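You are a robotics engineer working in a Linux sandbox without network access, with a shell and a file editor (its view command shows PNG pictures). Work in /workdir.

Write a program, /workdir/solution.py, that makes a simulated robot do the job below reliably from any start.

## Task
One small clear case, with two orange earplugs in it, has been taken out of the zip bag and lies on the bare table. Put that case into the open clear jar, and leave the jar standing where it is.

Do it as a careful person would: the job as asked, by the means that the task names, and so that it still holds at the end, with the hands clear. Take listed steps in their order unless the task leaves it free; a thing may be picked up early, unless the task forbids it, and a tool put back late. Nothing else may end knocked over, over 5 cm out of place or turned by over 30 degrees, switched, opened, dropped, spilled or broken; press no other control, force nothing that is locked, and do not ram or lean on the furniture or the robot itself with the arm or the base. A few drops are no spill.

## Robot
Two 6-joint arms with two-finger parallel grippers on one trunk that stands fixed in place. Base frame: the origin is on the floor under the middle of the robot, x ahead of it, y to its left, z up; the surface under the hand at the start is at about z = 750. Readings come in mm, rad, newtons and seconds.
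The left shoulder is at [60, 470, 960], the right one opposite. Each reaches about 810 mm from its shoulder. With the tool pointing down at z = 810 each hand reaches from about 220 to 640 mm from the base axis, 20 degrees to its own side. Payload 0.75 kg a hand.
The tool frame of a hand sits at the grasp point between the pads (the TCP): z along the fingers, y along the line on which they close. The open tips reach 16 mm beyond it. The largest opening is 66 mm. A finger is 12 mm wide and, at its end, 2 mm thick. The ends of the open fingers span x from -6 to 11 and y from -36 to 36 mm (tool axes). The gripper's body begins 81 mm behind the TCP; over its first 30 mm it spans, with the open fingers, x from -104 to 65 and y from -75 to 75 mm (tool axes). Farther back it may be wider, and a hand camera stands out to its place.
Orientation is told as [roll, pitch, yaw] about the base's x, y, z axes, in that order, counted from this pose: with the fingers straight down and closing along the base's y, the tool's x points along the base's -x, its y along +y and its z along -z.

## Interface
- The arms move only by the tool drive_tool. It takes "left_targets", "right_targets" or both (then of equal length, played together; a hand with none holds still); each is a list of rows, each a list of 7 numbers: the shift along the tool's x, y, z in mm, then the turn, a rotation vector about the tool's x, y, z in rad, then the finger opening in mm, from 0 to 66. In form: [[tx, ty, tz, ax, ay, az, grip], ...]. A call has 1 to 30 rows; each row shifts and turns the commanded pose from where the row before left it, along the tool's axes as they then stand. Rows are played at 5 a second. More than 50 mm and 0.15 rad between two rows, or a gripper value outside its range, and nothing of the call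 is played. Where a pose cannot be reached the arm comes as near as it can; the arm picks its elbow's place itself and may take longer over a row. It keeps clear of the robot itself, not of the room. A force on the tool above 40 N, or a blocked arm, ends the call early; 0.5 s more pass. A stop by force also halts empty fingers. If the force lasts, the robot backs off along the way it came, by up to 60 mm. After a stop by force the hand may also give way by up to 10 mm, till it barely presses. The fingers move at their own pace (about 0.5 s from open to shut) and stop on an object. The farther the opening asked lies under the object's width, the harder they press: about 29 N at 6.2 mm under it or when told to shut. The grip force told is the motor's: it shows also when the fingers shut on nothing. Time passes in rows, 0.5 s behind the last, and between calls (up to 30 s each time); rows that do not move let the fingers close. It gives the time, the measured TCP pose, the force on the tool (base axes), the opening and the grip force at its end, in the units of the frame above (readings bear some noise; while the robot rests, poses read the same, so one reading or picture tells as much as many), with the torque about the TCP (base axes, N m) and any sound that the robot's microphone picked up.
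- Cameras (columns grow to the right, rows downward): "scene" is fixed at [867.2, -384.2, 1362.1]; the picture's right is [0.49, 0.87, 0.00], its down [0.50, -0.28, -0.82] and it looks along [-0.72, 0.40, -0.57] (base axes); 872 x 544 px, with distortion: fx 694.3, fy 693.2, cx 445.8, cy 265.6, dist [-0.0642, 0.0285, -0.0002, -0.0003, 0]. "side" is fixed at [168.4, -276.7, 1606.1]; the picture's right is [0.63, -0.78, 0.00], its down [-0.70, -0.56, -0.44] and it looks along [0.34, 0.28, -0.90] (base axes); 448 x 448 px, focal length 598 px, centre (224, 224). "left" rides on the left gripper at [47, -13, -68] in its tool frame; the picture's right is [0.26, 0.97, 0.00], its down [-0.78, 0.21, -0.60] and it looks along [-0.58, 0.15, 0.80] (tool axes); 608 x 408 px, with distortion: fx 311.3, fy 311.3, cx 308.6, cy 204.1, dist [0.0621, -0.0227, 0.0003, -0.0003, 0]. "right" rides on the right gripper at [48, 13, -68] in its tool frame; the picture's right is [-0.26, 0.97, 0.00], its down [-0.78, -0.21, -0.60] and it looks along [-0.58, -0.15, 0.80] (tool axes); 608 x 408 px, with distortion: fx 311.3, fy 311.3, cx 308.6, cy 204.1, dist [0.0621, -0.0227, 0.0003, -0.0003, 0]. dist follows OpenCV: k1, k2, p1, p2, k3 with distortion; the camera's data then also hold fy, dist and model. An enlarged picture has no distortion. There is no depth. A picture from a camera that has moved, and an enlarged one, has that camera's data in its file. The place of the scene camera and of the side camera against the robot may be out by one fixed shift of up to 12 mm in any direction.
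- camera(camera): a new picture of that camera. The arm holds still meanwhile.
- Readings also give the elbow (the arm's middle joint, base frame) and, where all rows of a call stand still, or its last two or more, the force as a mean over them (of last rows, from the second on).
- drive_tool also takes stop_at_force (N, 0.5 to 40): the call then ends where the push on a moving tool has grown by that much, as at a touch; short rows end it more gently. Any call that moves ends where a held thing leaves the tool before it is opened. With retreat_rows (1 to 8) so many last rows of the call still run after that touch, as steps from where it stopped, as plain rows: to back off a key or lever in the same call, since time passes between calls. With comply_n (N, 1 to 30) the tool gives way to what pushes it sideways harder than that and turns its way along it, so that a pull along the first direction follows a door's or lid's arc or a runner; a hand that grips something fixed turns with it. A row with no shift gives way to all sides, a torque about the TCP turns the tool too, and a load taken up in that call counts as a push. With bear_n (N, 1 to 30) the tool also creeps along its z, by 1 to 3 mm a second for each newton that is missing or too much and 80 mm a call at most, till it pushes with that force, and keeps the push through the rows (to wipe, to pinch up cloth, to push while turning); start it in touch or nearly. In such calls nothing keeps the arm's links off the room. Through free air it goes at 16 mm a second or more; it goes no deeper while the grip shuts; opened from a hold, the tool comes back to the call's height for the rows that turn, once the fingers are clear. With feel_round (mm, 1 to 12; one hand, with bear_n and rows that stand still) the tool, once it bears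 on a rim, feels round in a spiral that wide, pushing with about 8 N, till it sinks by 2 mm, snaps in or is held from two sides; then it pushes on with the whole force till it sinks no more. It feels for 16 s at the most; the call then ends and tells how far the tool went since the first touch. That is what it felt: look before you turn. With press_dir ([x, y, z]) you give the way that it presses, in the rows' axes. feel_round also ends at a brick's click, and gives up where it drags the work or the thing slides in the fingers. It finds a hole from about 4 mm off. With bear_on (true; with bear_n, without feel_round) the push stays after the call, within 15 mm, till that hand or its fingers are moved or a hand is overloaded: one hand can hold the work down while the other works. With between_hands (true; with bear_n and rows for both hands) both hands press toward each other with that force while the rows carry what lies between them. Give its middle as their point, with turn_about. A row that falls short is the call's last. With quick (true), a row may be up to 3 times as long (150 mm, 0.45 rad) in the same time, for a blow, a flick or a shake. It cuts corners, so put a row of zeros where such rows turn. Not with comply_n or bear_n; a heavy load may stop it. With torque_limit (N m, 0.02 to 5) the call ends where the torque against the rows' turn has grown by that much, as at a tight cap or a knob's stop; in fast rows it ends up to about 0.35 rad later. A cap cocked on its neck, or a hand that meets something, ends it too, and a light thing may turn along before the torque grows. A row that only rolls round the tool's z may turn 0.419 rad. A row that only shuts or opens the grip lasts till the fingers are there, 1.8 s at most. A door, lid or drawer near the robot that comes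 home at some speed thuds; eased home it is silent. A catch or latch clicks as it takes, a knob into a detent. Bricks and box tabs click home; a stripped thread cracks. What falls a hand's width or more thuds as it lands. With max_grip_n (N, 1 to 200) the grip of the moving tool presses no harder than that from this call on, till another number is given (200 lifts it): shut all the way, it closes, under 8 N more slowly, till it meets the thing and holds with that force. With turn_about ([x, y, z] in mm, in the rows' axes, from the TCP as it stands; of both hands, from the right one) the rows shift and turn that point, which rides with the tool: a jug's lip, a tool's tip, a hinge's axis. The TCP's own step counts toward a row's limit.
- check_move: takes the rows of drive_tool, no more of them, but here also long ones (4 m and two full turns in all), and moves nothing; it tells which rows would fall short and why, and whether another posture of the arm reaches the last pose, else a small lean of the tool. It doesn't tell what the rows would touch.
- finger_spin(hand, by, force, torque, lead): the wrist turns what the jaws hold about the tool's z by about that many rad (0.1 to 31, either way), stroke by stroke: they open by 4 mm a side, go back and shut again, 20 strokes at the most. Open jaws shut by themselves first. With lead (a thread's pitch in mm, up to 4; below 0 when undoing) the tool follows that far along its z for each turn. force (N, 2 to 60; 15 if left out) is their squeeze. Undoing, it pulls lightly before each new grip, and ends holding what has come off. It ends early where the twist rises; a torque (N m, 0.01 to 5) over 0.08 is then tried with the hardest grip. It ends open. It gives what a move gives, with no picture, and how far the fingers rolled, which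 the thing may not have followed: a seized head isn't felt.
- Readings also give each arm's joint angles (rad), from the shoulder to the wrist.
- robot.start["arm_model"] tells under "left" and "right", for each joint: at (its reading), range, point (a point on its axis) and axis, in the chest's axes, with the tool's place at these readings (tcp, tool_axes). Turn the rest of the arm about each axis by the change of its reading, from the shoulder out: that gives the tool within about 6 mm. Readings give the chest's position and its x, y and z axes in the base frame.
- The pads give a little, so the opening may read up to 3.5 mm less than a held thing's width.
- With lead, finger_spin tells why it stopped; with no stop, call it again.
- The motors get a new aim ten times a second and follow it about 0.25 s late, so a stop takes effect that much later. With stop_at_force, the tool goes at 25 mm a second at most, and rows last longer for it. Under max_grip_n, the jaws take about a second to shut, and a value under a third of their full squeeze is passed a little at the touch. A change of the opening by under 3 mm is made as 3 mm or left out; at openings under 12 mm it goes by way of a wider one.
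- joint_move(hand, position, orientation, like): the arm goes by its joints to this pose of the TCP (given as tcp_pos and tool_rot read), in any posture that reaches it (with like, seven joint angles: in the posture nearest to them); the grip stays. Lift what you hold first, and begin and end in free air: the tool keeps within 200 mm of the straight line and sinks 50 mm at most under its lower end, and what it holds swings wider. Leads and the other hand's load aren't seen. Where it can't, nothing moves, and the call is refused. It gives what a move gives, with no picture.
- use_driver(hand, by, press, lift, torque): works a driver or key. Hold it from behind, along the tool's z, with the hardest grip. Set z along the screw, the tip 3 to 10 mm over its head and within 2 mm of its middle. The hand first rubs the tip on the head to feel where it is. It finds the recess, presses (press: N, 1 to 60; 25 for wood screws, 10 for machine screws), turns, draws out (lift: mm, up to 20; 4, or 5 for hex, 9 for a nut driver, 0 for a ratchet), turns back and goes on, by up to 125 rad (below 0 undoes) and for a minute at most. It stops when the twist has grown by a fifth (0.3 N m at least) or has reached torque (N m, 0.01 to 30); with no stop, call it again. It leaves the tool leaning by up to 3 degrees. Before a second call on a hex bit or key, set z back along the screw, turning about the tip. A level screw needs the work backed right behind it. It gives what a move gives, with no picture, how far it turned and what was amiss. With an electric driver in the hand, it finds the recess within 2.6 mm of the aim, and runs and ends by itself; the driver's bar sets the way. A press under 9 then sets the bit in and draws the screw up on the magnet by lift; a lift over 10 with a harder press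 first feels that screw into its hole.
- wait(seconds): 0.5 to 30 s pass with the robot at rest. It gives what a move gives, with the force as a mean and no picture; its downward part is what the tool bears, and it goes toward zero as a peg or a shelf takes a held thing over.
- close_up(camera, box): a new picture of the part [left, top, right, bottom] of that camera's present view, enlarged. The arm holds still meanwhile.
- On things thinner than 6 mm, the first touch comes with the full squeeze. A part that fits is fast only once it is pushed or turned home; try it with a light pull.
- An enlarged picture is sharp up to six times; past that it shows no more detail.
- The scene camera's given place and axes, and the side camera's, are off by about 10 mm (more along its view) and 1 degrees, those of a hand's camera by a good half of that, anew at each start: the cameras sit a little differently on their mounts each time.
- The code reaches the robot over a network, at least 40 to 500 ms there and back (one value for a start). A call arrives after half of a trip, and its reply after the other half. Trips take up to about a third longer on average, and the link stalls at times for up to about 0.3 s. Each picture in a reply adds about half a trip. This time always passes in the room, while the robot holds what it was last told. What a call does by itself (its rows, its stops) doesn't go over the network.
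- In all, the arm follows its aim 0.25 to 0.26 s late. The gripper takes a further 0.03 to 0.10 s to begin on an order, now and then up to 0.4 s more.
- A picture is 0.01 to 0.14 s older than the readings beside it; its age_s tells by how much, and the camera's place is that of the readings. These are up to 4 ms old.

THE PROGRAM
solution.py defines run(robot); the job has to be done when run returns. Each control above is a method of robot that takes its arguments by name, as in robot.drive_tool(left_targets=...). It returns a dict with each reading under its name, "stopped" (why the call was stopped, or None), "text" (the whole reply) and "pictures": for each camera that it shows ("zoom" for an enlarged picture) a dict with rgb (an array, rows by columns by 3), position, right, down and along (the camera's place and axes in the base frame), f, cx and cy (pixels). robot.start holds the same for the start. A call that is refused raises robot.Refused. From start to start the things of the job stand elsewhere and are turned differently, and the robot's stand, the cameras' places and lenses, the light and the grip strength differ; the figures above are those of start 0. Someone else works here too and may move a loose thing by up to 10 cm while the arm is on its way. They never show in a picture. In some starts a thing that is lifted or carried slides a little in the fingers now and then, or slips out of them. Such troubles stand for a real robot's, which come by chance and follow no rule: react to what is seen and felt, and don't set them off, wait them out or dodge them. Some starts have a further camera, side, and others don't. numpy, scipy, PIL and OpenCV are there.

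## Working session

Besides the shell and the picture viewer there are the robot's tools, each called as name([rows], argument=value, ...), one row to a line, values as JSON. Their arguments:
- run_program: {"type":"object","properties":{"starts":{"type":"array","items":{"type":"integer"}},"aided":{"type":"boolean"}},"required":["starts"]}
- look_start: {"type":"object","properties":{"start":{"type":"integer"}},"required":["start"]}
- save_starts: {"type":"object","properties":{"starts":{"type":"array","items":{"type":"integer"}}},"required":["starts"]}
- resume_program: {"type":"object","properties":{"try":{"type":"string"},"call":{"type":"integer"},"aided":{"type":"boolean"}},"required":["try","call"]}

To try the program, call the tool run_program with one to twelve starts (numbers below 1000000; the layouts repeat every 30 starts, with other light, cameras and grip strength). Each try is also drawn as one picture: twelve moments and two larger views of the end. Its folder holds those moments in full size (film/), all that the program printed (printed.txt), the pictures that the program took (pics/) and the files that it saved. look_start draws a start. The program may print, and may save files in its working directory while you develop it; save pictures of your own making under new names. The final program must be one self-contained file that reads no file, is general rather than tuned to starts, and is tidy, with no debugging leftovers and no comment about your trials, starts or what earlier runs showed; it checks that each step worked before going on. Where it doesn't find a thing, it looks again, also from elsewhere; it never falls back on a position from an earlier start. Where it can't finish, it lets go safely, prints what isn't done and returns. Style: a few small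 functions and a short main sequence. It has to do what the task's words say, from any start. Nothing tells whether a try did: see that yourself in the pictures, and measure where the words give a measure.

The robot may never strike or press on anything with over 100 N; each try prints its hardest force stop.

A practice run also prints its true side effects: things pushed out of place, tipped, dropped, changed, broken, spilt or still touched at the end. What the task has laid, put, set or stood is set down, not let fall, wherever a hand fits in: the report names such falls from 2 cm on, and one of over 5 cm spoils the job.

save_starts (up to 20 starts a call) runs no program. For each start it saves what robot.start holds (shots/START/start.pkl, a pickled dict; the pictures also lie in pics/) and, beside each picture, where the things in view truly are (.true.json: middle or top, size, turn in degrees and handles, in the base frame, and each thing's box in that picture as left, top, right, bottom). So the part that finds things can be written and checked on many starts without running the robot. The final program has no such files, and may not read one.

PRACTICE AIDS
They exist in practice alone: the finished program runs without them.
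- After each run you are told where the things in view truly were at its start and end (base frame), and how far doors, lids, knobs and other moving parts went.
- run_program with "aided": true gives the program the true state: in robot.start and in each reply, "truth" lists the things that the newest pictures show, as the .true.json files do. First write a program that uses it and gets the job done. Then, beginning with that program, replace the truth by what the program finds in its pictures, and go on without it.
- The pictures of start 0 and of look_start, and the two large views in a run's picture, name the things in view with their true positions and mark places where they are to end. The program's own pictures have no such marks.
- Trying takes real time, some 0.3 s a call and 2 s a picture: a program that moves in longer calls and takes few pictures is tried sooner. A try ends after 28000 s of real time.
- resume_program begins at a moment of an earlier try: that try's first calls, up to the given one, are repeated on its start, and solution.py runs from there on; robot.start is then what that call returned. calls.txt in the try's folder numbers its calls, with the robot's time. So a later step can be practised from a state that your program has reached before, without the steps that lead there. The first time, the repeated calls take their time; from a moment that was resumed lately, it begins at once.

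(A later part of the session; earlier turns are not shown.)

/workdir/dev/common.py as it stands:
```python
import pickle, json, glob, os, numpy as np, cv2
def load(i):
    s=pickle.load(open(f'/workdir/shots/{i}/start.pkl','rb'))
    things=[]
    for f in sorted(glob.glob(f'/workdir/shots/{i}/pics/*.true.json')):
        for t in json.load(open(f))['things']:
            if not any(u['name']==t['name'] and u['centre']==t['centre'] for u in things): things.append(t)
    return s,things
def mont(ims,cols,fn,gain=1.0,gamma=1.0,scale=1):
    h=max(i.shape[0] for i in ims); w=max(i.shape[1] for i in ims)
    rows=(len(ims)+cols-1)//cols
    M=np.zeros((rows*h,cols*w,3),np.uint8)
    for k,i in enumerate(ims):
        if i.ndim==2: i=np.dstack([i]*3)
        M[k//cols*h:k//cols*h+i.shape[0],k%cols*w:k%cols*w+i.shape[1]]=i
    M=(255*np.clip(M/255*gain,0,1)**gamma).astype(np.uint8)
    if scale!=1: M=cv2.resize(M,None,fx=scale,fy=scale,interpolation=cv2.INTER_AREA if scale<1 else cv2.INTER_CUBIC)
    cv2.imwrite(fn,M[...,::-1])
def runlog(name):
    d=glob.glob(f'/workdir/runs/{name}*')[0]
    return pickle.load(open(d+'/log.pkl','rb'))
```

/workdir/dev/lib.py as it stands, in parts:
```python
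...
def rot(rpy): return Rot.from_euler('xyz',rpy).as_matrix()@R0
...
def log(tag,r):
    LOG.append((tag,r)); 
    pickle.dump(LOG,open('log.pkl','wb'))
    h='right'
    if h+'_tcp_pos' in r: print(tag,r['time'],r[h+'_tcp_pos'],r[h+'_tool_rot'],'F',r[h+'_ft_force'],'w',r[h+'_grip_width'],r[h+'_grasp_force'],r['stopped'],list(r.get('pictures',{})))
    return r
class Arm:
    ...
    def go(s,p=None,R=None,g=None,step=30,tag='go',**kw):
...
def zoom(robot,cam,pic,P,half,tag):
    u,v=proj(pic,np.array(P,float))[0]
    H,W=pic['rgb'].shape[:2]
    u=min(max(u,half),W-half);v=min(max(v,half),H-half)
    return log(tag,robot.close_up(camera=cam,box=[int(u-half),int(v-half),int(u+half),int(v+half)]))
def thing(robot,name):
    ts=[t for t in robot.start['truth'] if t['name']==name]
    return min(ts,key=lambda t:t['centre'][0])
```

run_program(starts=[3], aided=true)

```text
start 3: the program ran to its end; ended at 25 s after 25 calls; force stops 0; side effects: none; picture: runs/005_start3/film.png
truly, at the start (base frame, mm): earplug case middle [459.0, -280.0, 755.0], turned -18.0 degrees; knobbed jar middle [505.0, -98.0, 800.0], turned -160.0 degrees; jar lid middle [350.0, 60.0, 772.0], turned 180.0 degrees; case lid middle [594.0, -63.0, 784.0], turned to -0.0 degrees (shut 0.0, open 170.0); earplug middle [593.0, -56.0, 775.0], turned -177.0 degrees; case lid middle [453.0, 292.0, 769.0], turned to -0.0 degrees (shut 0.0, open 170.0); earplug middle [595.0, -70.0, 775.0], turned 3.0 degrees; earplug case middle [594.0, -63.0, 773.0], turned -90.0 degrees; case lid middle [594.0, -59.0, 766.0], turned to -0.0 degrees (shut 0.0, open 170.0); earplug middle [586.0, -61.0, 758.0], turned -81.0 degrees; case lid middle [596.0, -100.0, 784.0], turned to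 -0.0 degrees (shut 0.0, open 170.0); spare case middle [453.0, 292.0, 759.0], turned -96.0 degrees; earplug middle [589.0, -102.0, 775.0], turned -80.0 degrees; case lid middle [505.0, 285.0, 769.0], turned to -0.0 degrees (shut 0.0, open 170.0); earplug case middle [594.0, -60.0, 756.0], turned -174.0 degrees; earplug middle [600.0, -58.0, 758.0], turned 99.0 degrees
truly, at the end (base frame, mm): earplug case middle [507.0, -97.0, 757.0], turned -55.0 degrees; knobbed jar middle [505.0, -99.0, 800.0], turned -161.0 degrees; case lid middle [506.0, -97.0, 767.0], turned to -0.0 degrees (shut 0.0, open 170.0); earplug middle [512.0, -103.0, 759.0], turned 24.0 degrees; earplug middle [503.0, -91.0, 759.0], turned -164.0 degrees; case lid middle [596.0, -100.0, 784.0], turned to -0.0 degrees (shut 0.0, open 170.0); earplug middle [589.0, -102.0, 775.0], turned -80.0 degrees; case lid middle [594.0, -63.0, 784.0], turned to -0.0 degrees (shut 0.0, open 170.0); earplug middle [595.0, -70.0, 775.0], turned 3.0 degrees; earplug case middle [596.0, -100.0, 773.0], turned -172.0 degrees; earplug middle [602.0, -99.0, 775.0], turned 101.0 degrees; earplug middle [593.0, -56.0, 775.0], turned -177.0 degrees; earplug case middle [594.0, -63.0, 773.0], turned -90.0 degrees; case lid middle [595.0, -96.0, 766.0], turned to -0.0 degrees (shut 0.0, open 170.0); case lid middle [594.0, -59.0, 766.0], turned to -0.0 degrees (shut 0.0, open 170.0); earplug middle [596.0, -103.0, 758.0], turned 3.0 degrees
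truly, parts that move: case lid turns from 0 (shut) to 170 (open) degrees: -0 at the start, -0 to -0 on the way, -0 at the end; case lid turns from 0 (shut) to 170 (open) degrees: -0 at the start, -0 to -0 on the way, -0 at the end; case lid turns from 0 (shut) to 170 (open) degrees: -0 at the start, -0 to -0 on the way, -0 at the end; case lid turns from 0 (shut) to 170 (open) degrees: -0 at the start, -0 to -0 on the way, -0 at the end; case lid turns from 0 (shut) to 170 (open) degrees: -0 at the start, -0 to -0 on the way, -0 at the end; case lid turns from 0 (shut) to 170 (open) degrees: -0 at the start, -0 to -0 on the way, -0 at the end; case lid turns from 0 (shut) to 170 (open) degrees: -0 at the start, -0 to -0 on the way, -0 at the end; case lid turns from 0 (shut) to 170 (open) degrees: -0 at the start, -0 to -0 on the way, -0 at the end
 [ 459. -280.  920.] go 11.9 [457.3, -279.0, 903.2] [0.024, 0.016, 1.26] F [1.1, 0.3, -8.5] w 34.7 12.9 None []
{'name': 'earplug case', 'centre': [455.0, -281.0, 885.0], 'size': [35.0, 35.0, 10.0], 'yaw': -21.0, 'tilt': 2, 'foot_top_z': [879.0, 892.0]}
cmd [503.1 -99.6 929.7] go 14.3 [501.8, -102.3, 931.7] [0.003, -0.244, 0.698] F [-18.0, -15.1, -3.7] w 34.7 13.0 None []
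{'name': 'earplug case', 'centre': [502.0, -100.0, 914.0], 'size': [35.0, 35.0, 10.0], 'yaw': -53.0, 'tilt': 13, 'foot_top_z': [904.0, 923.0]}
cmd [503.1 -99.6 899.7] go 16.0 [503.2, -99.8, 905.2] [0.003, -0.251, 0.698] F [2.9, 2.0, 6.1] w 34.7 12.7 None []
{'name': 'earplug case', 'centre': [504.0, -98.0, 887.0], 'size': [35.0, 35.0, 10.0], 'yaw': -53.0, 'tilt': 14, 'foot_top_z': [877.0, 897.0]}
cmd [504.1 -99.6 870.7] go 18.1 [505.8, -97.8, 875.9] [0.003, -0.251, 0.698] F [2.6, 2.4, 5.6] w 34.7 13.1 None []
{'name': 'earplug case', 'centre': [506.0, -96.0, 858.0], 'size': [35.0, 35.0, 10.0], 'yaw': -53.0, 'tilt': 14, 'foot_top_z': [848.0, 868.0]}
cmd [ 503.1 -101.6  847.7] go 20.1 [505.3, -98.6, 853.3] [0.004, -0.251, 0.696] F [3.7, 3.2, 5.3] w 34.7 12.7 None []
{'name': 'earplug case', 'centre': [506.0, -97.0, 835.0], 'size': [35.0, 35.0, 10.0], 'yaw': -53.0, 'tilt': 14, 'foot_top_z': [825.0, 845.0]}
cmd [ 503.1 -101.6  847.7] go 21.6 [505.2, -99.7, 852.1] [0.0, -0.25, 0.698] F [3.3, 2.7, 5.5] w 40.6 0.0 None []
time: 21.6
left_tcp_pos: [351.1, 43.9, 1032.5]
left_tool_rot: [0.016, 0.007, -0.004]
left_ft_force: [2.1, -2.6, 1.0]
left_mean force: [1.71, -2.18, 1.26]
left_wrist_torque: [0.02, 0.08, -0.02]
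left_grip_width: 65.9
left_grasp_force: 0.1
left_joint angles: [0.972, 0.641, 0.0, 0.705, -0.002, 1.813, 0.969]
left_elbow: [187.9, 282.1, 1164.9]
right_tcp_pos: [505.2, -99.7, 852.1]
right_tool_rot: [0.0, -0.25, 0.698]
right_ft_force: [3.3, 2.7, 5.5]
right_mean force: [3.76, 2.71, 5.48]
right_wrist_torque: [-0.15, 0.36, -0.01]
right_grip_width: 40.6
right_grasp_force: 0.0
right_joint angles: [0.695, 0.737, 0.0, 1.161, 0.0, 0.993, -0.005]
right_elbow: [248.8, -313.0, 1142.0]
right joints allow a turn about the tool's z of: [2.967, -2.967]
chest position: [-0.0, -0.0, 960.0]
chest axes: [[1.0, 0.0, 0.0], [0.0, 1.0, 0.0], [0.0, 0.0, 1.0]]
cmd [ 503.1 -101.6  939.7] go 24.5 [500.4, -103.0, 914.4] [0.0, -0.203, 0.7] F [0.0, 0.1, -8.6] w 40.6 0.2 None []
{'name': 'earplug case', 'centre': [507.0, -97.0, 757.0], 'size': [35.0, 35.0, 10.0], 'yaw': -55.0, 'tilt': 0, 'foot_top_z': [751.0, 762.0]}
```

```bash
cd /workdir; cat runs/*5_start3/printed.txt
```

```text
start 0.0 [319.1, -271.0, 1138.2] [-0.007, 0.007, 0.002] F [-0.7, 0.8, -0.3] w 65.9 0.0 None ['scene', 'right', 'left', 'side']
yaw 72.0
cmd [ 459. -280.  880.] go 2.8 [456.2, -281.7, 881.1] [0.005, 0.002, 1.25] F [-13.3, -6.6, 1.3] w 65.9 0.1 None []
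cmd [ 459. -280.  820.] go 4.1 [461.7, -280.0, 825.6] [-0.004, -0.009, 1.251] F [2.7, 1.3, 6.4] w 55.0 0.0 None []
cmd [ 459. -280.  795.] go 5.8 [461.8, -278.7, 800.0] [-0.004, -0.009, 1.251] F [1.1, 1.5, 4.9] w 55.0 0.2 None []
cmd [ 459. -280.  772.] go 7.7 [462.4, -278.7, 776.0] [-0.004, -0.009, 1.251] F [3.1, 1.5, 5.7] w 55.0 0.1 None []
cmd [ 459. -280.  772.] go 10.0 [460.9, -278.2, 774.6] [-0.003, -0.008, 1.258] F [-0.4, -0.4, 4.2] w 34.7 13.0 None []
{'name': 'earplug case', 'centre': [460.0, -280.0, 756.0], 'size': [35.0, 35.0, 10.0], 'yaw': -22.0, 'tilt': 0, 'foot_top_z': [750.0, 761.0]}
cmd [ 459. -280.  920.] go 11.9 [457.3, -279.0, 903.2] [0.024, 0.016, 1.26] F [1.1, 0.3, -8.5] w 34.7 12.9 None []
{'name': 'earplug case', 'centre': [455.0, -281.0, 885.0], 'size': [35.0, 35.0, 10.0], 'yaw': -21.0, 'tilt': 2, 'foot_top_z': [879.0, 892.0]}
cmd [503.1 -99.6 929.7] go 14.3 [501.8, -102.3, 931.7] [0.003, -0.244, 0.698] F [-18.0, -15.1, -3.7] w 34.7 13.0 None []
{'name': 'earplug case', 'centre': [502.0, -100.0, 914.0], 'size': [35.0, 35.0, 10.0], 'yaw': -53.0, 'tilt': 13, 'foot_top_z': [904.0, 923.0]}
cmd [503.1 -99.6 899.7] go 16.0 [503.2, -99.8, 905.2] [0.003, -0.251, 0.698] F [2.9, 2.0, 6.1] w 34.7 12.7 None []
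{'name': 'earplug case', 'centre': [504.0, -98.0, 887.0], 'size': [35.0, 35.0, 10.0], 'yaw': -53.0, 'tilt': 14, 'foot_top_z': [877.0, 897.0]}
cmd [504.1 -99.6 870.7] go 18.1 [505.8, -97.8, 875.9] [0.003, -0.251, 0.698] F [2.6, 2.4, 5.6] w 34.7 13.1 None []
{'name': 'earplug case', 'centre': [506.0, -96.0, 858.0], 'size': [35.0, 35.0, 10.0], 'yaw': -53.0, 'tilt': 14, 'foot_top_z': [848.0, 868.0]}
cmd [ 503.1 -101.6  847.7] go 20.1 [505.3, -98.6, 853.3] [0.004, -0.251, 0.696] F [3.7, 3.2, 5.3] w 34.7 12.7 None []
{'name': 'earplug case', 'centre': [506.0, -97.0, 835.0], 'size': [35.0, 35.0, 10.0], 'yaw': -53.0, 'tilt': 14, 'foot_top_z': [825.0, 845.0]}
cmd [ 503.1 -101.6  847.7] go 21.6 [505.2, -99.7, 852.1] [0.0, -0.25, 0.698] F [3.3, 2.7, 5.5] w 40.6 0.0 None []
time: 21.6
left_tcp_pos: [351.1, 43.9, 1032.5]
left_tool_rot: [0.016, 0.007, -0.004]
left_ft_force: [2.1, -2.6, 1.0]
left_mean force: [1.71, -2.18, 1.26]
left_wrist_torque: [0.02, 0.08, -0.02]
left_grip_width: 65.9
left_grasp_force: 0.1
left_joint angles: [0.972, 0.641, 0.0, 0.705, -0.002, 1.813, 0.969]
left_elbow: [187.9, 282.1, 1164.9]
right_tcp_pos: [505.2, -99.7, 852.1]
right_tool_rot: [0.0, -0.25, 0.698]
right_ft_force: [3.3, 2.7, 5.5]
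right_mean force: [3.76, 2.71, 5.48]
right_wrist_torque: [-0.15, 0.36, -0.01]
right_grip_width: 40.6
right_grasp_force: 0.0
right_joint angles: [0.695, 0.737, 0.0, 1.161, 0.0, 0.993, -0.005]
right_elbow: [248.8, -313.0, 1142.0]
right joints allow a turn about the tool's z of: [2.967, -2.967]
chest position: [-0.0, -0.0, 960.0]
chest axes: [[1.0, 0.0, 0.0], [0.0, 1.0, 0.0], [0.0, 0.0, 1.0]]
cmd [ 503.1 -101.6  939.7] go 24.5 [500.4, -103.0, 914.4] [0.0, -0.203, 0.7] F [0.0, 0.1, -8.6] w 40.6 0.2 None []
{'name': 'earplug case', 'centre': [507.0, -97.0, 757.0], 'size': [35.0, 35.0, 10.0], 'yaw': -55.0, 'tilt': 0, 'foot_top_z': [751.0, 762.0]}
```

```bash
cd /workdir/dev; python3 -c "
from common import *
L=runlog('005')
ims=[r['pictures']['right']['rgb'] for t,r in L if t=='cam']
mont(ims,3,'m.png',1.0,0.8)
mont([r['pictures']['zoom']['rgb'] for t,r in L if t=='z'],1,'m2.png',1.0,0.7)
print([r for t,r in L if t=='cam'][0].keys())
"
```

```text
dict_keys(['stopped', 'text', 'taken', 'truth', 'pictures'])
```

View /workdir/dev/m.png

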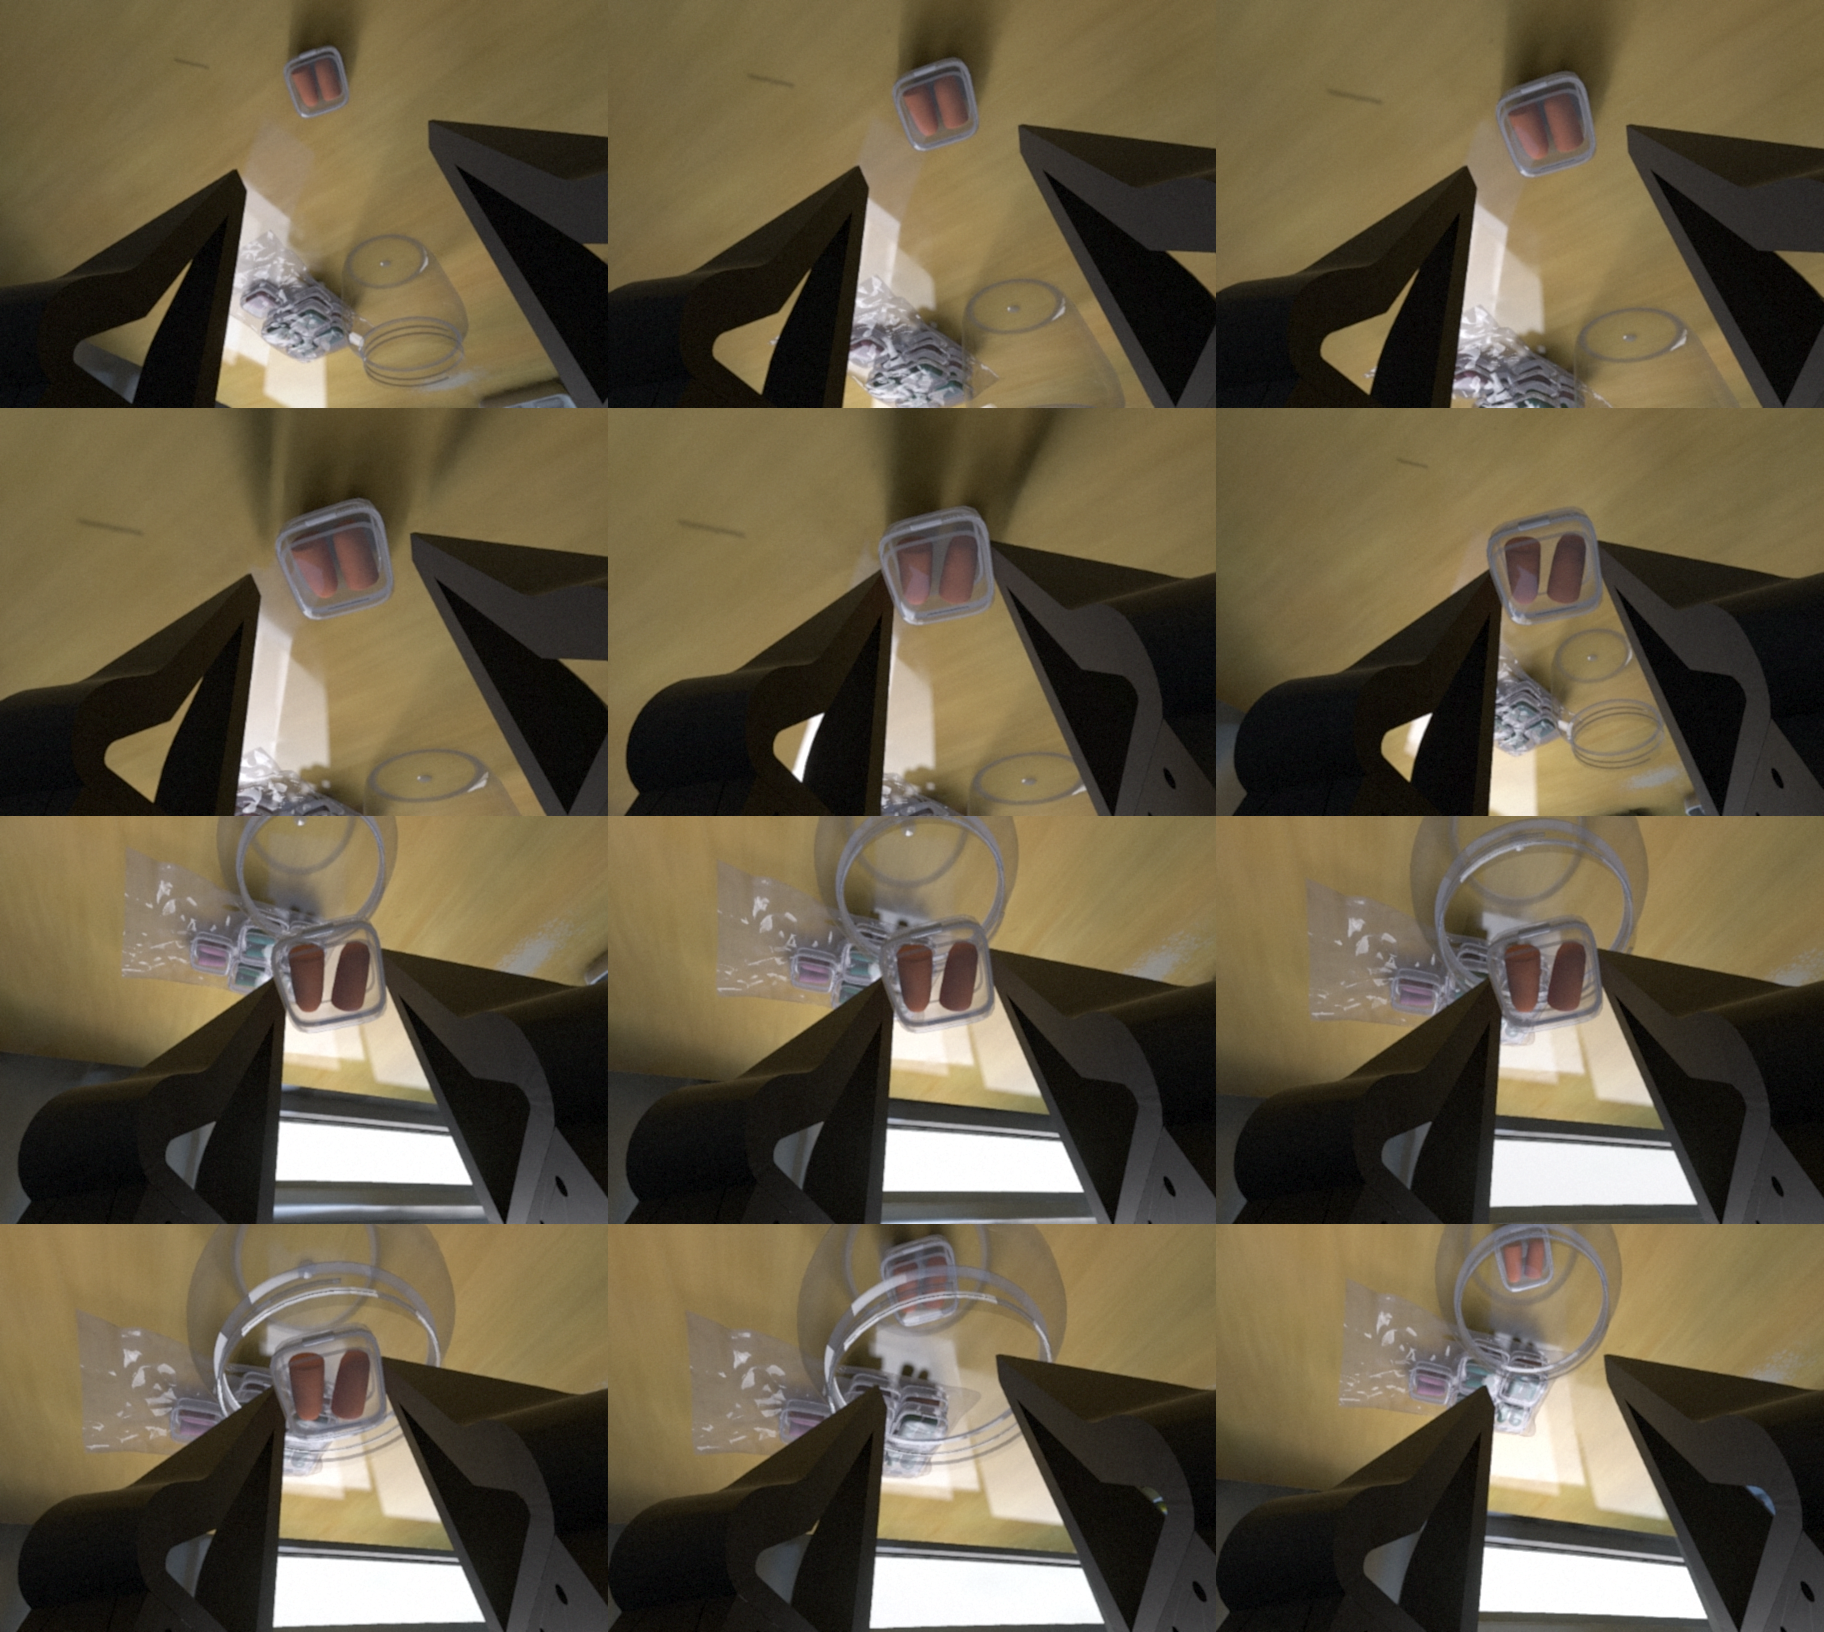

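View /workdir/runs/005_start3/film.png

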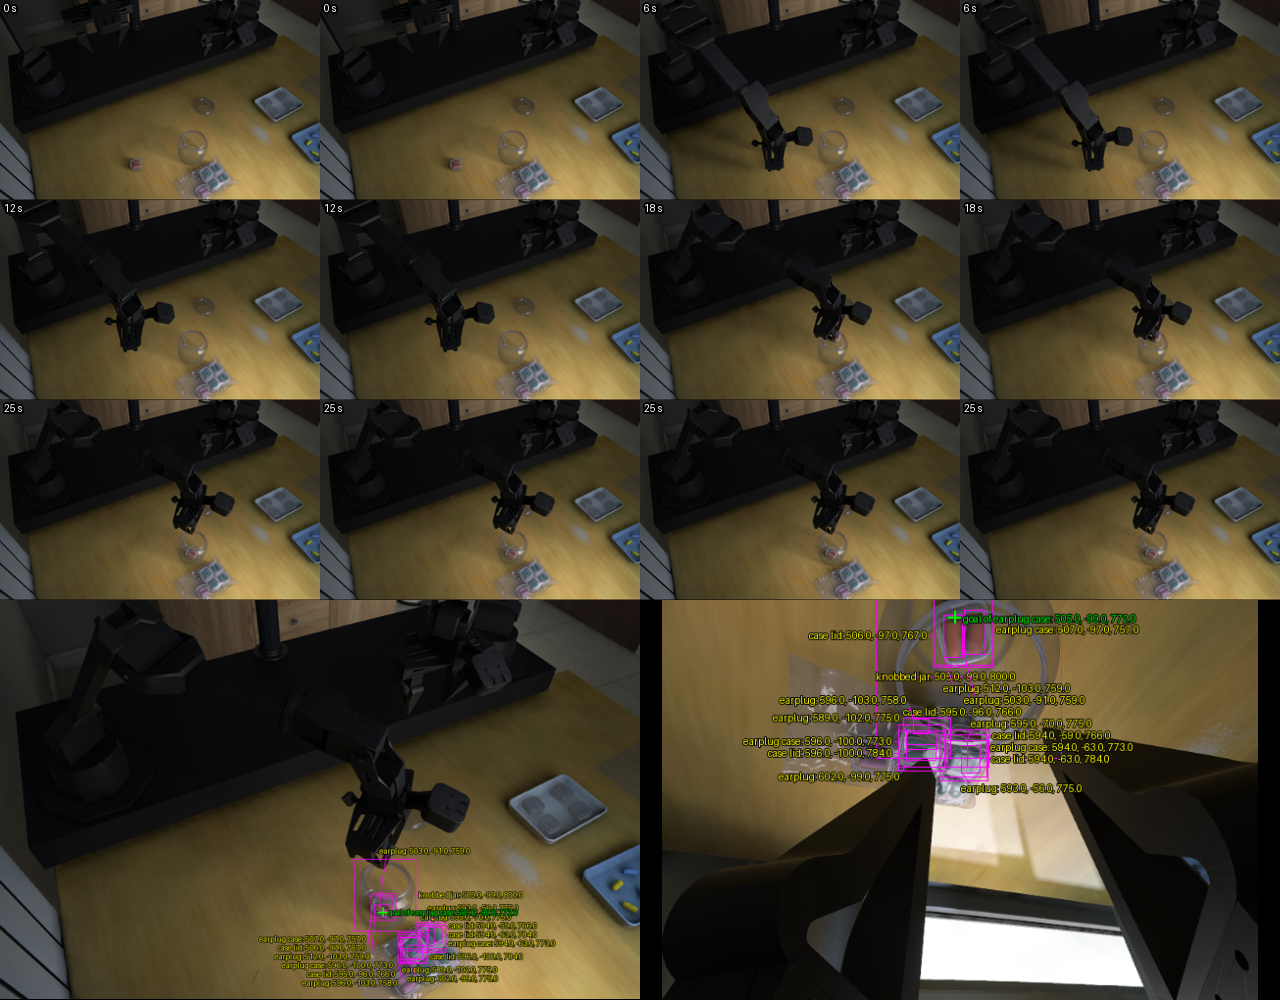

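```bash
cd /workdir; cat dev/lib.py > solution.py; cat >> solution.py <<'E'
def run(robot):
    log('start',robot.start)
    sc=robot.start['pictures']['scene']
    c=thing(robot,'earplug case');j=thing(robot,'knobbed jar')
    C=np.array(c['centre']);J=np.array(j['centre'])
    a=Arm(robot,'right')
    def cam(): return log('cam',robot.camera(camera='right'))
    P=np.array([450,-230,900.])
    v=P-np.array([0,0,-40])-sc['position'];v/=np.linalg.norm(v)
    z=np.array([0,0,-1.]);z=z-v*(z@v);z/=np.linalg.norm(z)
    x=v;y=np.cross(z,x)
    R=np.stack([x,y,z],1)
    R2=R@Rot.from_rotvec([0,0,np.pi/2]).as_matrix()
    a.go(P,R2,g=0)
    zoom(robot,'scene',sc,P-R[:,2]*70,125,'prof')
    a.go([400,-250,950],rot([0,0,0]),g=66)
    # low view of the case
    yaw=np.radians(c['yaw'])
    for yy,dist in((yaw,60),(yaw+np.pi/2,60)):
        R=rot([0,0,yy])@Rot.from_rotvec([0,0.0,0]).as_matrix()
        d=np.array([np.cos(yy),np.sin(yy),0])
        a.go(np.r_[(C-d*dist)[:2],830],R)
        a.go(np.r_[(C-d*dist)[:2],780],R,step=15)
        r=cam(); print(r['truth'][:2])
        zoom(robot,'right',r['pictures']['right'],C,60,'case')
        a.go(np.r_[(C-d*dist)[:2],850],R)
    # top view of the case
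    R=Rot.from_rotvec([0,0,yaw]).as_matrix()@rot([0,0.5,0])
    a.go([C[0]-20,C[1]+8,810],R)
    r=cam(); zoom(robot,'right',r['pictures']['right'],C,60,'case')
    a.go([C[0]-20,C[1]+8,900],R)
    # side view of the jar
    az=np.arctan2(J[1]+470,J[0]-60)
    R=Rot.from_rotvec([0,0,az]).as_matrix()@rot([0,-0.8,0])
    d=np.array([np.cos(az),np.sin(az),0])
    a.go(np.r_[(J-d*150)[:2],900],R)
    a.go(np.r_[(J-d*150)[:2],810],R)
    r=cam(); zoom(robot,'right',r['pictures']['right'],J,110,'jar')
    a.go(np.r_[(J-d*150)[:2],900],R)
    for g in (66,50,35,20,0):
        a.go(g=g); r=cam()
        log('tips',robot.close_up(camera='right',box=[200,70,470,250]))
E
```

```text
(no output)
```

run_program(starts=[3], aided=true)

```text
start 3: the program ran to its end; ended at 39 s after 37 calls; force stops 0; side effects: none; picture: runs/006_start3/film.png
truly, at the start (base frame, mm): earplug case middle [459.0, -280.0, 755.0], turned -18.0 degrees; knobbed jar middle [505.0, -98.0, 800.0], turned -160.0 degrees; jar lid middle [350.0, 60.0, 772.0], turned 180.0 degrees; case lid middle [594.0, -63.0, 784.0], turned to -0.0 degrees (shut 0.0, open 170.0); earplug middle [593.0, -56.0, 775.0], turned -177.0 degrees; case lid middle [453.0, 292.0, 769.0], turned to -0.0 degrees (shut 0.0, open 170.0); earplug middle [595.0, -70.0, 775.0], turned 3.0 degrees; earplug case middle [594.0, -63.0, 773.0], turned -90.0 degrees; case lid middle [594.0, -59.0, 766.0], turned to -0.0 degrees (shut 0.0, open 170.0); earplug middle [586.0, -61.0, 758.0], turned -81.0 degrees; case lid middle [596.0, -100.0, 784.0], turned to -0.0 degrees (shut 0.0, open 170.0); spare case middle [453.0, 292.0, 759.0], turned -96.0 degrees; earplug middle [589.0, -102.0, 775.0], turned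 -80.0 degrees; case lid middle [505.0, 285.0, 769.0], turned to -0.0 degrees (shut 0.0, open 170.0); earplug case middle [594.0, -60.0, 756.0], turned -174.0 degrees; earplug middle [600.0, -58.0, 758.0], turned 99.0 degrees
truly, at the end (base frame, mm): earplug case middle [459.0, -280.0, 755.0], turned -18.0 degrees; knobbed jar middle [505.0, -98.0, 800.0], turned -160.0 degrees; case lid middle [459.0, -280.0, 765.0], turned to -0.0 degrees (shut 0.0, open 170.0); earplug middle [452.0, -279.0, 757.0], turned -105.0 degrees; earplug middle [466.0, -282.0, 757.0], turned 75.0 degrees; jar lid middle [350.0, 60.0, 772.0], turned 180.0 degrees; earplug middle [589.0, -102.0, 775.0], turned -80.0 degrees; case lid middle [596.0, -100.0, 784.0], turned to -0.0 degrees (shut 0.0, open 170.0); earplug case middle [596.0, -100.0, 773.0], turned -172.0 degrees; earplug middle [602.0, -99.0, 775.0], turned 101.0 degrees; case lid middle [595.0, -96.0, 766.0], turned to -0.0 degrees (shut 0.0, open 170.0); earplug middle [596.0, -103.0, 758.0], turned 3.0 degrees; case lid middle [594.0, -63.0, 784.0], turned to -0.0 degrees (shut 0.0, open 170.0); earplug middle [595.0, -70.0, 775.0], turned 3.0 degrees; earplug case middle [596.0, -96.0, 755.0], turned -90.0 degrees; zip bag of cases middle [616.0, -117.0, 765.0]
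truly, parts that move: case lid turns from 0 (shut) to 170 (open) degrees: -0 at the start, -0 to -0 on the way, -0 at the end; case lid turns from 0 (shut) to 170 (open) degrees: -0 at the start, -0 to -0 on the way, -0 at the end; case lid turns from 0 (shut) to 170 (open) degrees: -0 at the start, -0 to -0 on the way, -0 at the end; case lid turns from 0 (shut) to 170 (open) degrees: -0 at the start, -0 to -0 on the way, -0 at the end; case lid turns from 0 (shut) to 170 (open) degrees: -0 at the start, -0 to -0 on the way, -0 at the end; case lid turns from 0 (shut) to 170 (open) degrees: -0 at the start, -0 to -0 on the way, -0 at the end; case lid turns from 0 (shut) to 170 (open) degrees: -0 at the start, -0 to -0 on the way, -0 at the end; case lid turns from 0 (shut) to 170 (open) degrees: -0 at the start, -0 to -0 on the way, -0 at the end
.1, -5.8] w 65.9 0.0 None []
cmd [ 401.9 -261.5  830. ] go 9.8 [383.2, -293.4, 899.6] [-0.141, 0.161, 0.023] F [1.4, 0.7, 5.4] w 65.9 0.1 None []
cmd [ 401.9 -261.5  780. ] go 11.3 [375.4, -299.5, 849.0] [-0.143, 0.159, 0.019] F [1.8, 1.6, 6.0] w 65.9 0.1 None []
[{'name': 'earplug case', 'centre': [459.0, -280.0, 755.0], 'size': [35.0, 35.0, 10.0], 'yaw': -18.0, 'tilt': 0, 'foot_top_z': [750.0, 760.0]}, {'name': 'knobbed jar', 'centre': [505.0, -98.0, 800.0], 'size': [99.0, 99.0, 100.0], 'yaw': -160.0, 'tilt': 0, 'foot_top_z': [750.0, 850.0]}]
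cmd [ 401.9 -261.5  850. ] go 13.0 [382.1, -292.3, 899.4] [-0.168, 0.192, 0.012] F [0.0, 0.1, -7.4] w 65.9 0.1 None []
cmd [ 440.5 -337.1  830. ] go 16.5 [439.2, -350.6, 893.3] [0.171, 0.15, 1.609] F [-14.8, -4.6, -0.5] w 65.9 0.0 None []
cmd [ 440.5 -337.1  780. ] go 17.9 [435.0, -355.4, 847.7] [0.162, 0.147, 1.614] F [2.0, 1.6, 5.8] w 65.9 0.0 None []
[{'name': 'earplug case', 'centre': [459.0, -280.0, 755.0], 'size': [35.0, 35.0, 10.0], 'yaw': -18.0, 'tilt': 0, 'foot_top_z': [750.0, 760.0]}, {'name': 'knobbed jar', 'centre': [505.0, -98.0, 800.0], 'size': [99.0, 99.0, 100.0], 'yaw': -160.0, 'tilt': 0, 'foot_top_z': [750.0, 850.0]}]
cmd [ 440.5 -337.1  850. ] go 19.7 [440.7, -350.5, 896.1] [0.202, 0.164, 1.613] F [0.1, 0.2, -8.9] w 65.9 0.0 None []
cmd [ 439. -272.  810.] go 23.1 [414.5, -293.5, 867.9] [-0.185, 0.656, -0.058] F [-17.0, -7.9, 0.9] w 65.9 0.0 None []
cmd [ 439. -272.  900.] go 24.9 [430.7, -281.1, 945.2] [-0.197, 0.672, -0.075] F [-11.2, -5.7, -4.8] w 65.9 0.0 None []
cmd [ 389.9 -194.2  900. ] go 28.4 [357.9, -222.8, 950.7] [0.085, -0.558, 0.99] F [11.8, 7.4, -1.6] w 65.9 0.0 None []
cmd [ 389.9 -194.2  810. ] go 29.6 [343.9, -233.9, 876.7] [0.064, -0.592, 1.005] F [0.8, 0.8, 5.1] w 65.9 0.1 None []
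cmd [ 389.9 -194.2  900. ] go 31.4 [356.8, -227.0, 946.4] [0.086, -0.557, 0.985] F [1.3, 1.1, -9.2] w 65.9 0.1 None []
cmd [ 389.9 -194.2  900. ] go 32.3 [357.3, -226.8, 947.2] [0.082, -0.557, 0.988] F [1.0, 1.0, -10.4] w 65.9 0.0 None []
cmd [ 389.9 -194.2  900. ] go 33.6 [357.5, -226.6, 947.9] [0.082, -0.558, 0.988] F [1.2, 1.2, -8.7] w 49.9 0.1 None []
cmd [ 389.9 -194.2  900. ] go 35.2 [357.5, -226.6, 949.0] [0.082, -0.56, 0.99] F [4.7, 4.0, -6.0] w 35.1 0.1 None []
cmd [ 389.9 -194.2  900. ] go 36.7 [357.6, -226.4, 949.5] [0.082, -0.562, 0.988] F [4.9, 3.5, -7.0] w 19.9 0.1 None []
cmd [ 389.9 -194.2  900. ] go 38.2 [357.5, -226.7, 949.5] [0.08, -0.559, 0.988] F [0.9, 0.4, -8.8] w 0.0 25.6 None []
```

```bash
cd /workdir/dev; python3 -c "
from common import *
L=runlog('006')
ims=[r['pictures']['zoom']['rgb'] for t,r in L if t in('prof','case','jar')]
print([(r['pictures']['zoom']['f'],r['pictures']['zoom']['cx'],r['pictures']['zoom']['cy'],r['pictures']['zoom']['along']) for t,r in L if t in('prof','case','jar','tips')])
mont(ims,2,'m.png',1.1,0.7)
"
```

```text
[(1401.2, 553.4, 164.2, array([-0.6009,  0.3062, -0.7384])), (1068.2, 7.3, 68.9, array([ 0.4514, -0.2574, -0.8544])), (1070.3, 401.3, 41.5, array([ 7.000e-04,  4.523e-01, -8.918e-01])), (1073.8, -10.9, -30.4, array([-0.0258, -0.2968, -0.9546])), (584.7, 382.1, 188.4, array([ 0.5869,  0.7296, -0.3511])), (709.7, 245.3, 303.8, array([ 0.5777,  0.7197, -0.385 ])), (709.7, 245.3, 303.8, array([ 0.5778,  0.7203, -0.384 ])), (709.7, 245.3, 303.8, array([ 0.5782,  0.7211, -0.3818])), (709.7, 245.3, 303.8, array([ 0.5785,  0.7217, -0.3802])), (709.7, 245.3, 303.8, array([ 0.5788,  0.7199, -0.383 ]))]
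```

View /workdir/dev/m.png

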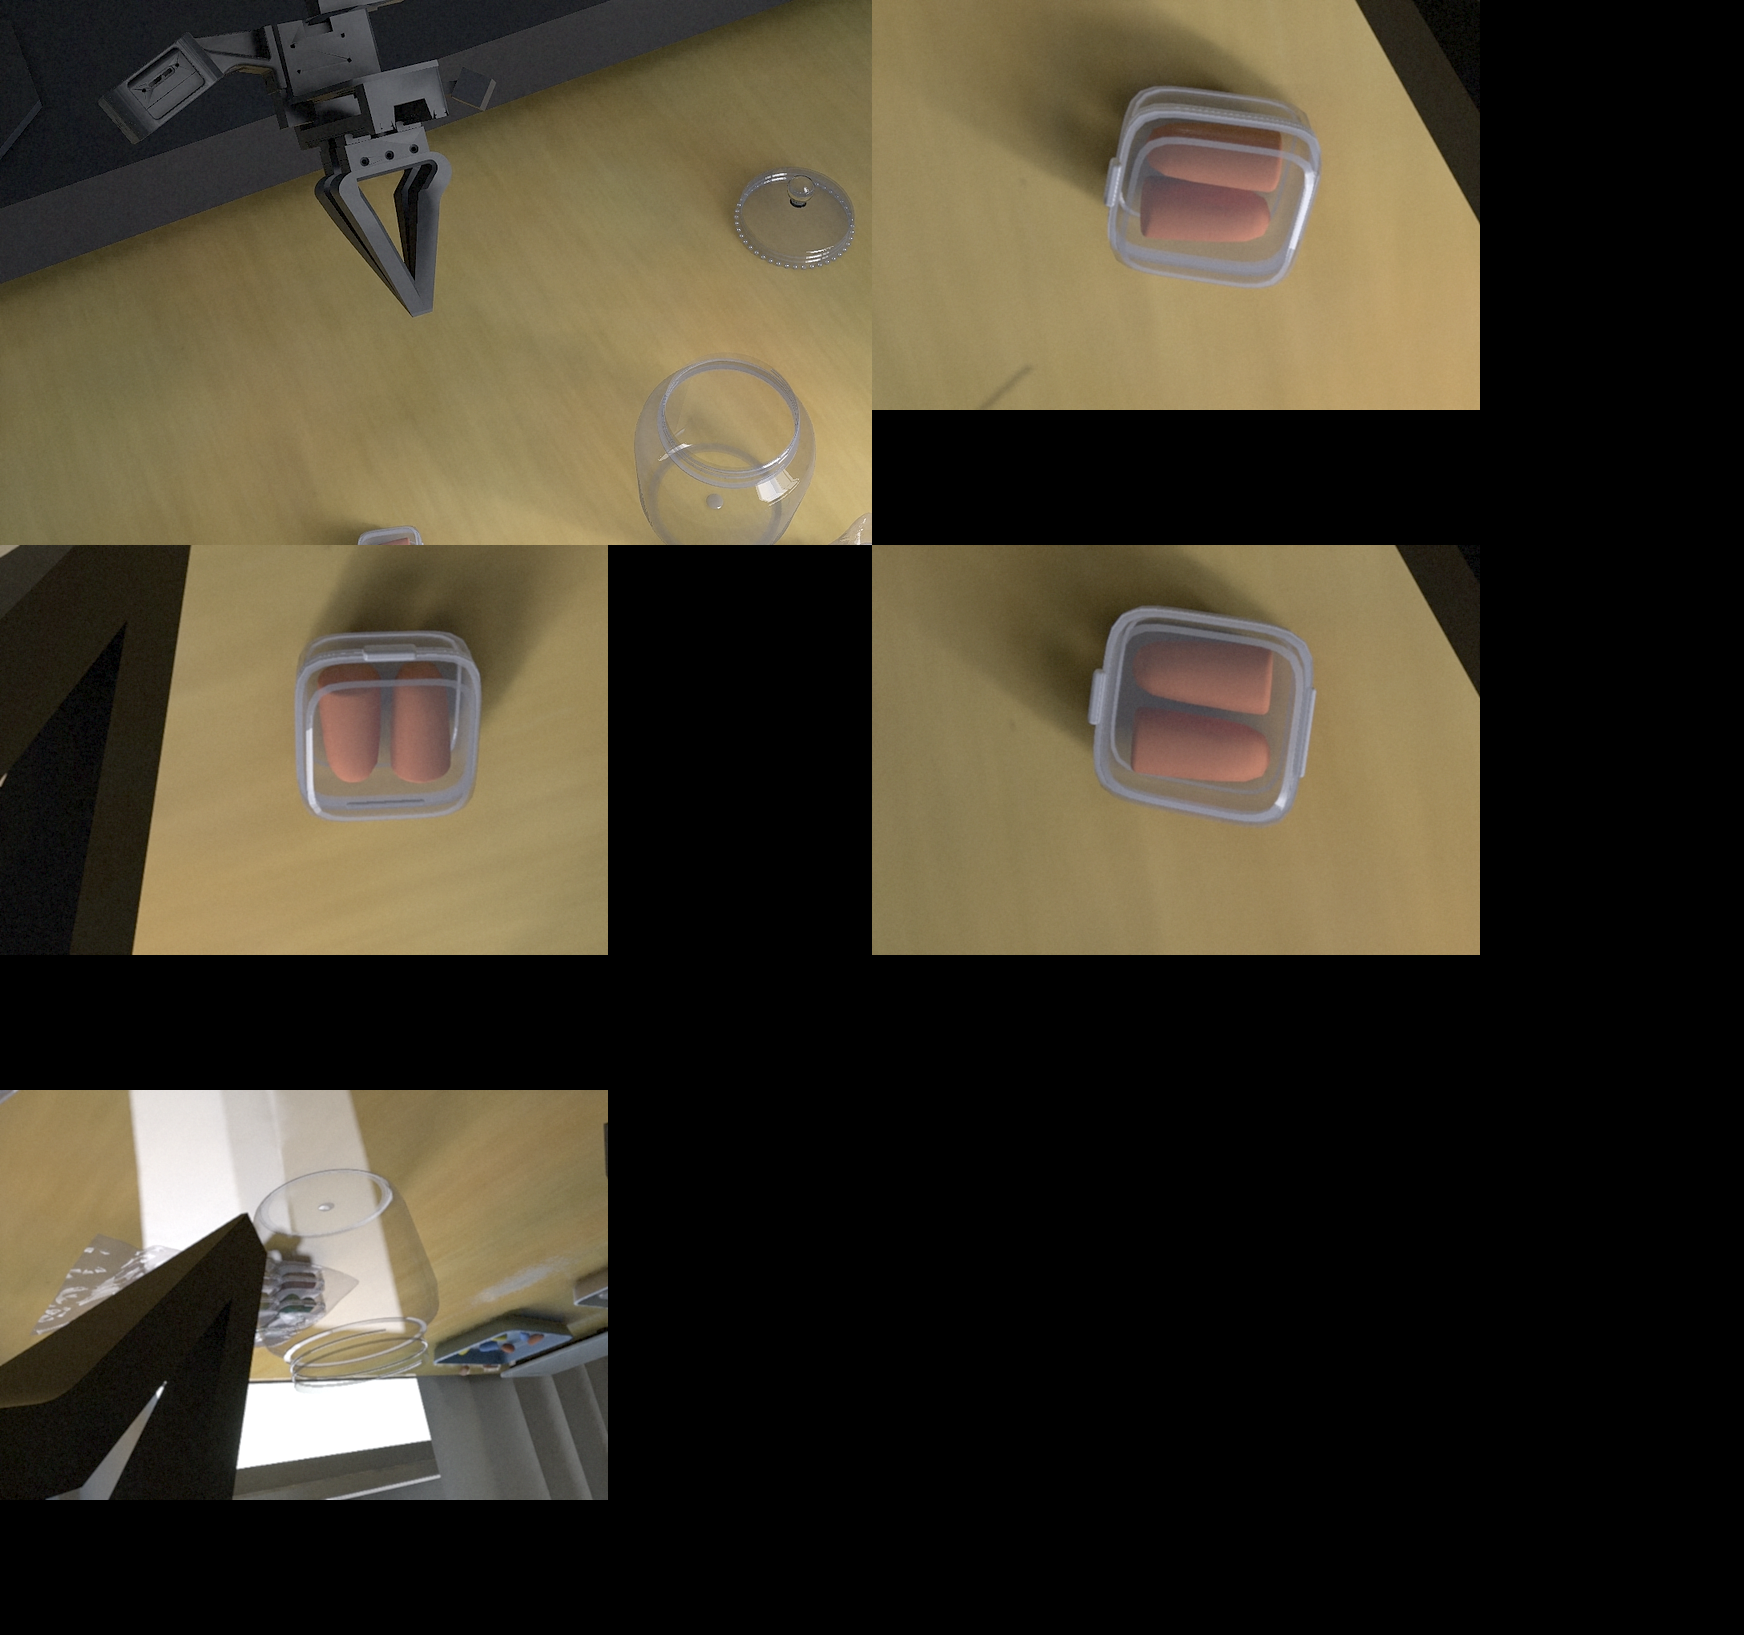

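```bash
cd /workdir/dev; head -5 ../runs/006*/printed.txt; cat ../runs/006*/calls.txt | head; python3 -c "
from common import *
L=runlog('006')
for t,r in L[1:5]: print(t, r['stopped'], r['text'],'\n')
"
```

```text
start 0.0 [319.1, -271.0, 1138.2] [-0.007, 0.007, 0.002] F [-0.7, 0.8, -0.3] w 65.9 0.0 None ['scene', 'right', 'left', 'side']
cmd [ 450. -230.  900.] go 3.6 [425.7, -239.8, 949.5] [0.804, -0.152, -1.553] F [-6.8, -11.2, 0.7] w 0.0 26.0 None []
cmd [ 400. -250.  950.] go 8.1 [393.5, -266.3, 1010.4] [-0.089, 0.202, 0.321] F [-13.8, -10.1, -5.8] w 65.9 0.0 None []
cmd [ 401.9 -261.5  830. ] go 9.8 [383.2, -293.4, 899.6] [-0.141, 0.161, 0.023] F [1.4, 0.7, 5.4] w 65.9 0.1 None []
cmd [ 401.9 -261.5  780. ] go 11.3 [375.4, -299.5, 849.0] [-0.143, 0.159, 0.019] F [1.8, 1.6, 6.0] w 65.9 0.1 None []
1 3.6 s drive_tool
2 3.8 s close_up
3 8.1 s drive_tool
4 9.8 s drive_tool
5 11.3 s drive_tool
6 11.4 s camera
7 11.7 s close_up
8 13.0 s drive_tool
9 16.5 s drive_tool
10 17.9 s drive_tool
go None time: 3.6
left_tcp_pos: [351.8, 44.1, 1032.8]
left_tool_rot: [0.014, 0.007, -0.002]
left_ft_force: [7.6, -9.4, 4.8]
left_wrist_torque: [0.14, 0.23, -0.05]
left_grip_width: 65.9
left_grasp_force: 0.1
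left_joint angles: [0.97, 0.642, 0.0, 0.702, -0.002, 1.815, 0.969]
left_elbow: [187.9, 282.1, 1164.9]
right_tcp_pos: [425.7, -239.8, 949.5]
right_tool_rot: [0.804, -0.152, -1.553]
right_ft_force: [-6.8, -11.2, 0.7]
right_wrist_torque: [0.35, 0.11, 0.22]
right_grip_width: 0.0
right_grasp_force: 26.0
right_joint angles: [0.843, 0.082, 0.0, 2.082, -1.058, 0.761, 3.056]
right_elbow: [116.0, -407.2, 1253.7]
right hand out of reach, approached as far as the arm can: row 15 (row 15: joint 6 at its end (1 is at the shoulder); short by 9.0 mm and 0.07 rad)
right joints allow a turn about the tool's z of: [0.0, -6.109]
chest position: [-0.0, -0.0, 960.0]
chest axes: [[1.0, 0.0, 0.0], [0.0, 1.0, 0.0], [0.0, 0.0, 1.0]] 

prof None 2.16 times; it has an f, cx and cy of its own 

go None time: 8.1
left_tcp_pos: [351.5, 44.0, 1032.5]
left_tool_rot: [0.014, 0.007, -0.002]
left_ft_force: [4.9, -6.4, 3.8]
left_wrist_torque: [0.09, 0.19, -0.02]
left_grip_width: 65.9
left_grasp_force: 0.0
left_joint angles: [0.972, 0.641, 0.0, 0.703, -0.002, 1.813, 0.969]
left_elbow: [187.9, 282.1, 1164.9]
right_tcp_pos: [393.5, -266.3, 1010.4]
right_tool_rot: [-0.089, 0.202, 0.321]
right_ft_force: [-13.8, -10.1, -5.8]
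right_wrist_torque: [0.23, -0.19, -0.06]
right_grip_width: 65.9
right_grasp_force: 0.0
right_joint angles: [0.567, 0.262, 0.0, 1.405, -0.038, 1.691, 0.236]
right_elbow: [173.9, -396.8, 1234.1]
right joints allow a turn about the tool's z of: [2.793, -3.142]
chest position: [-0.0, -0.0, 960.0]
chest axes: [[1.0, 0.0, 0.0], [0.0, 1.0, 0.0], [0.0, 0.0, 1.0]] 

go None time: 9.8
left_tcp_pos: [351.4, 44.0, 1032.4]
left_tool_rot: [0.014, 0.007, -0.002]
left_ft_force: [3.9, -5.3, 2.8]
left_wrist_torque: [0.07, 0.13, 0.0]
left_grip_width: 65.9
left_grasp_force: 0.1
left_joint angles: [0.972, 0.641, 0.0, 0.703, -0.002, 1.813, 0.969]
left_elbow: [187.9, 282.1, 1164.9]
right_tcp_pos: [383.2, -293.4, 899.6]
right_tool_rot: [-0.141, 0.161, 0.023]
right_ft_force: [1.4, 0.7, 5.4]
right_wrist_torque: [-0.08, 0.3, -0.03]
right_grip_width: 65.9
right_grasp_force: 0.1
right_joint angles: [0.525, 0.288, 0.0, 1.754, -0.049, 1.309, 0.51]
right_elbow: [183.2, -398.9, 1230.9]
right joints allow a turn about the tool's z of: [2.443, -3.491]
chest position: [-0.0, -0.0, 960.0]
chest axes: [[1.0, 0.0, 0.0], [0.0, 1.0, 0.0], [0.0, 0.0, 1.0]] 
```

```bash
cd /workdir/dev; cat > fitshape.py <<'E'
from common import *
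from lib import proj
L=runlog('003');L6=runlog('006');L5=runlog('005')
pics=[r['pictures']['zoom'] for t,r in L if t in('zjar','zjar_side')]+[r['pictures']['zoom'] for t,r in L6 if t=='jar']
for k,p in enumerate(pics):
    im=p['rgb']
    im=(255*np.clip(im/255*1.4,0,1)**0.8).astype(np.uint8)
    if k==0: im=im[10:410,250:650]; 
    if k==1: im=im[10:390,30:410]
    if k==2: im=im[60:320,210:470]
    im=cv2.resize(im,(900,900),interpolation=cv2.INTER_CUBIC)
    pics[k]=im
mont(pics[:2],2,'m.png')
E
python3 fitshape.py
```

```text
(no output)
```

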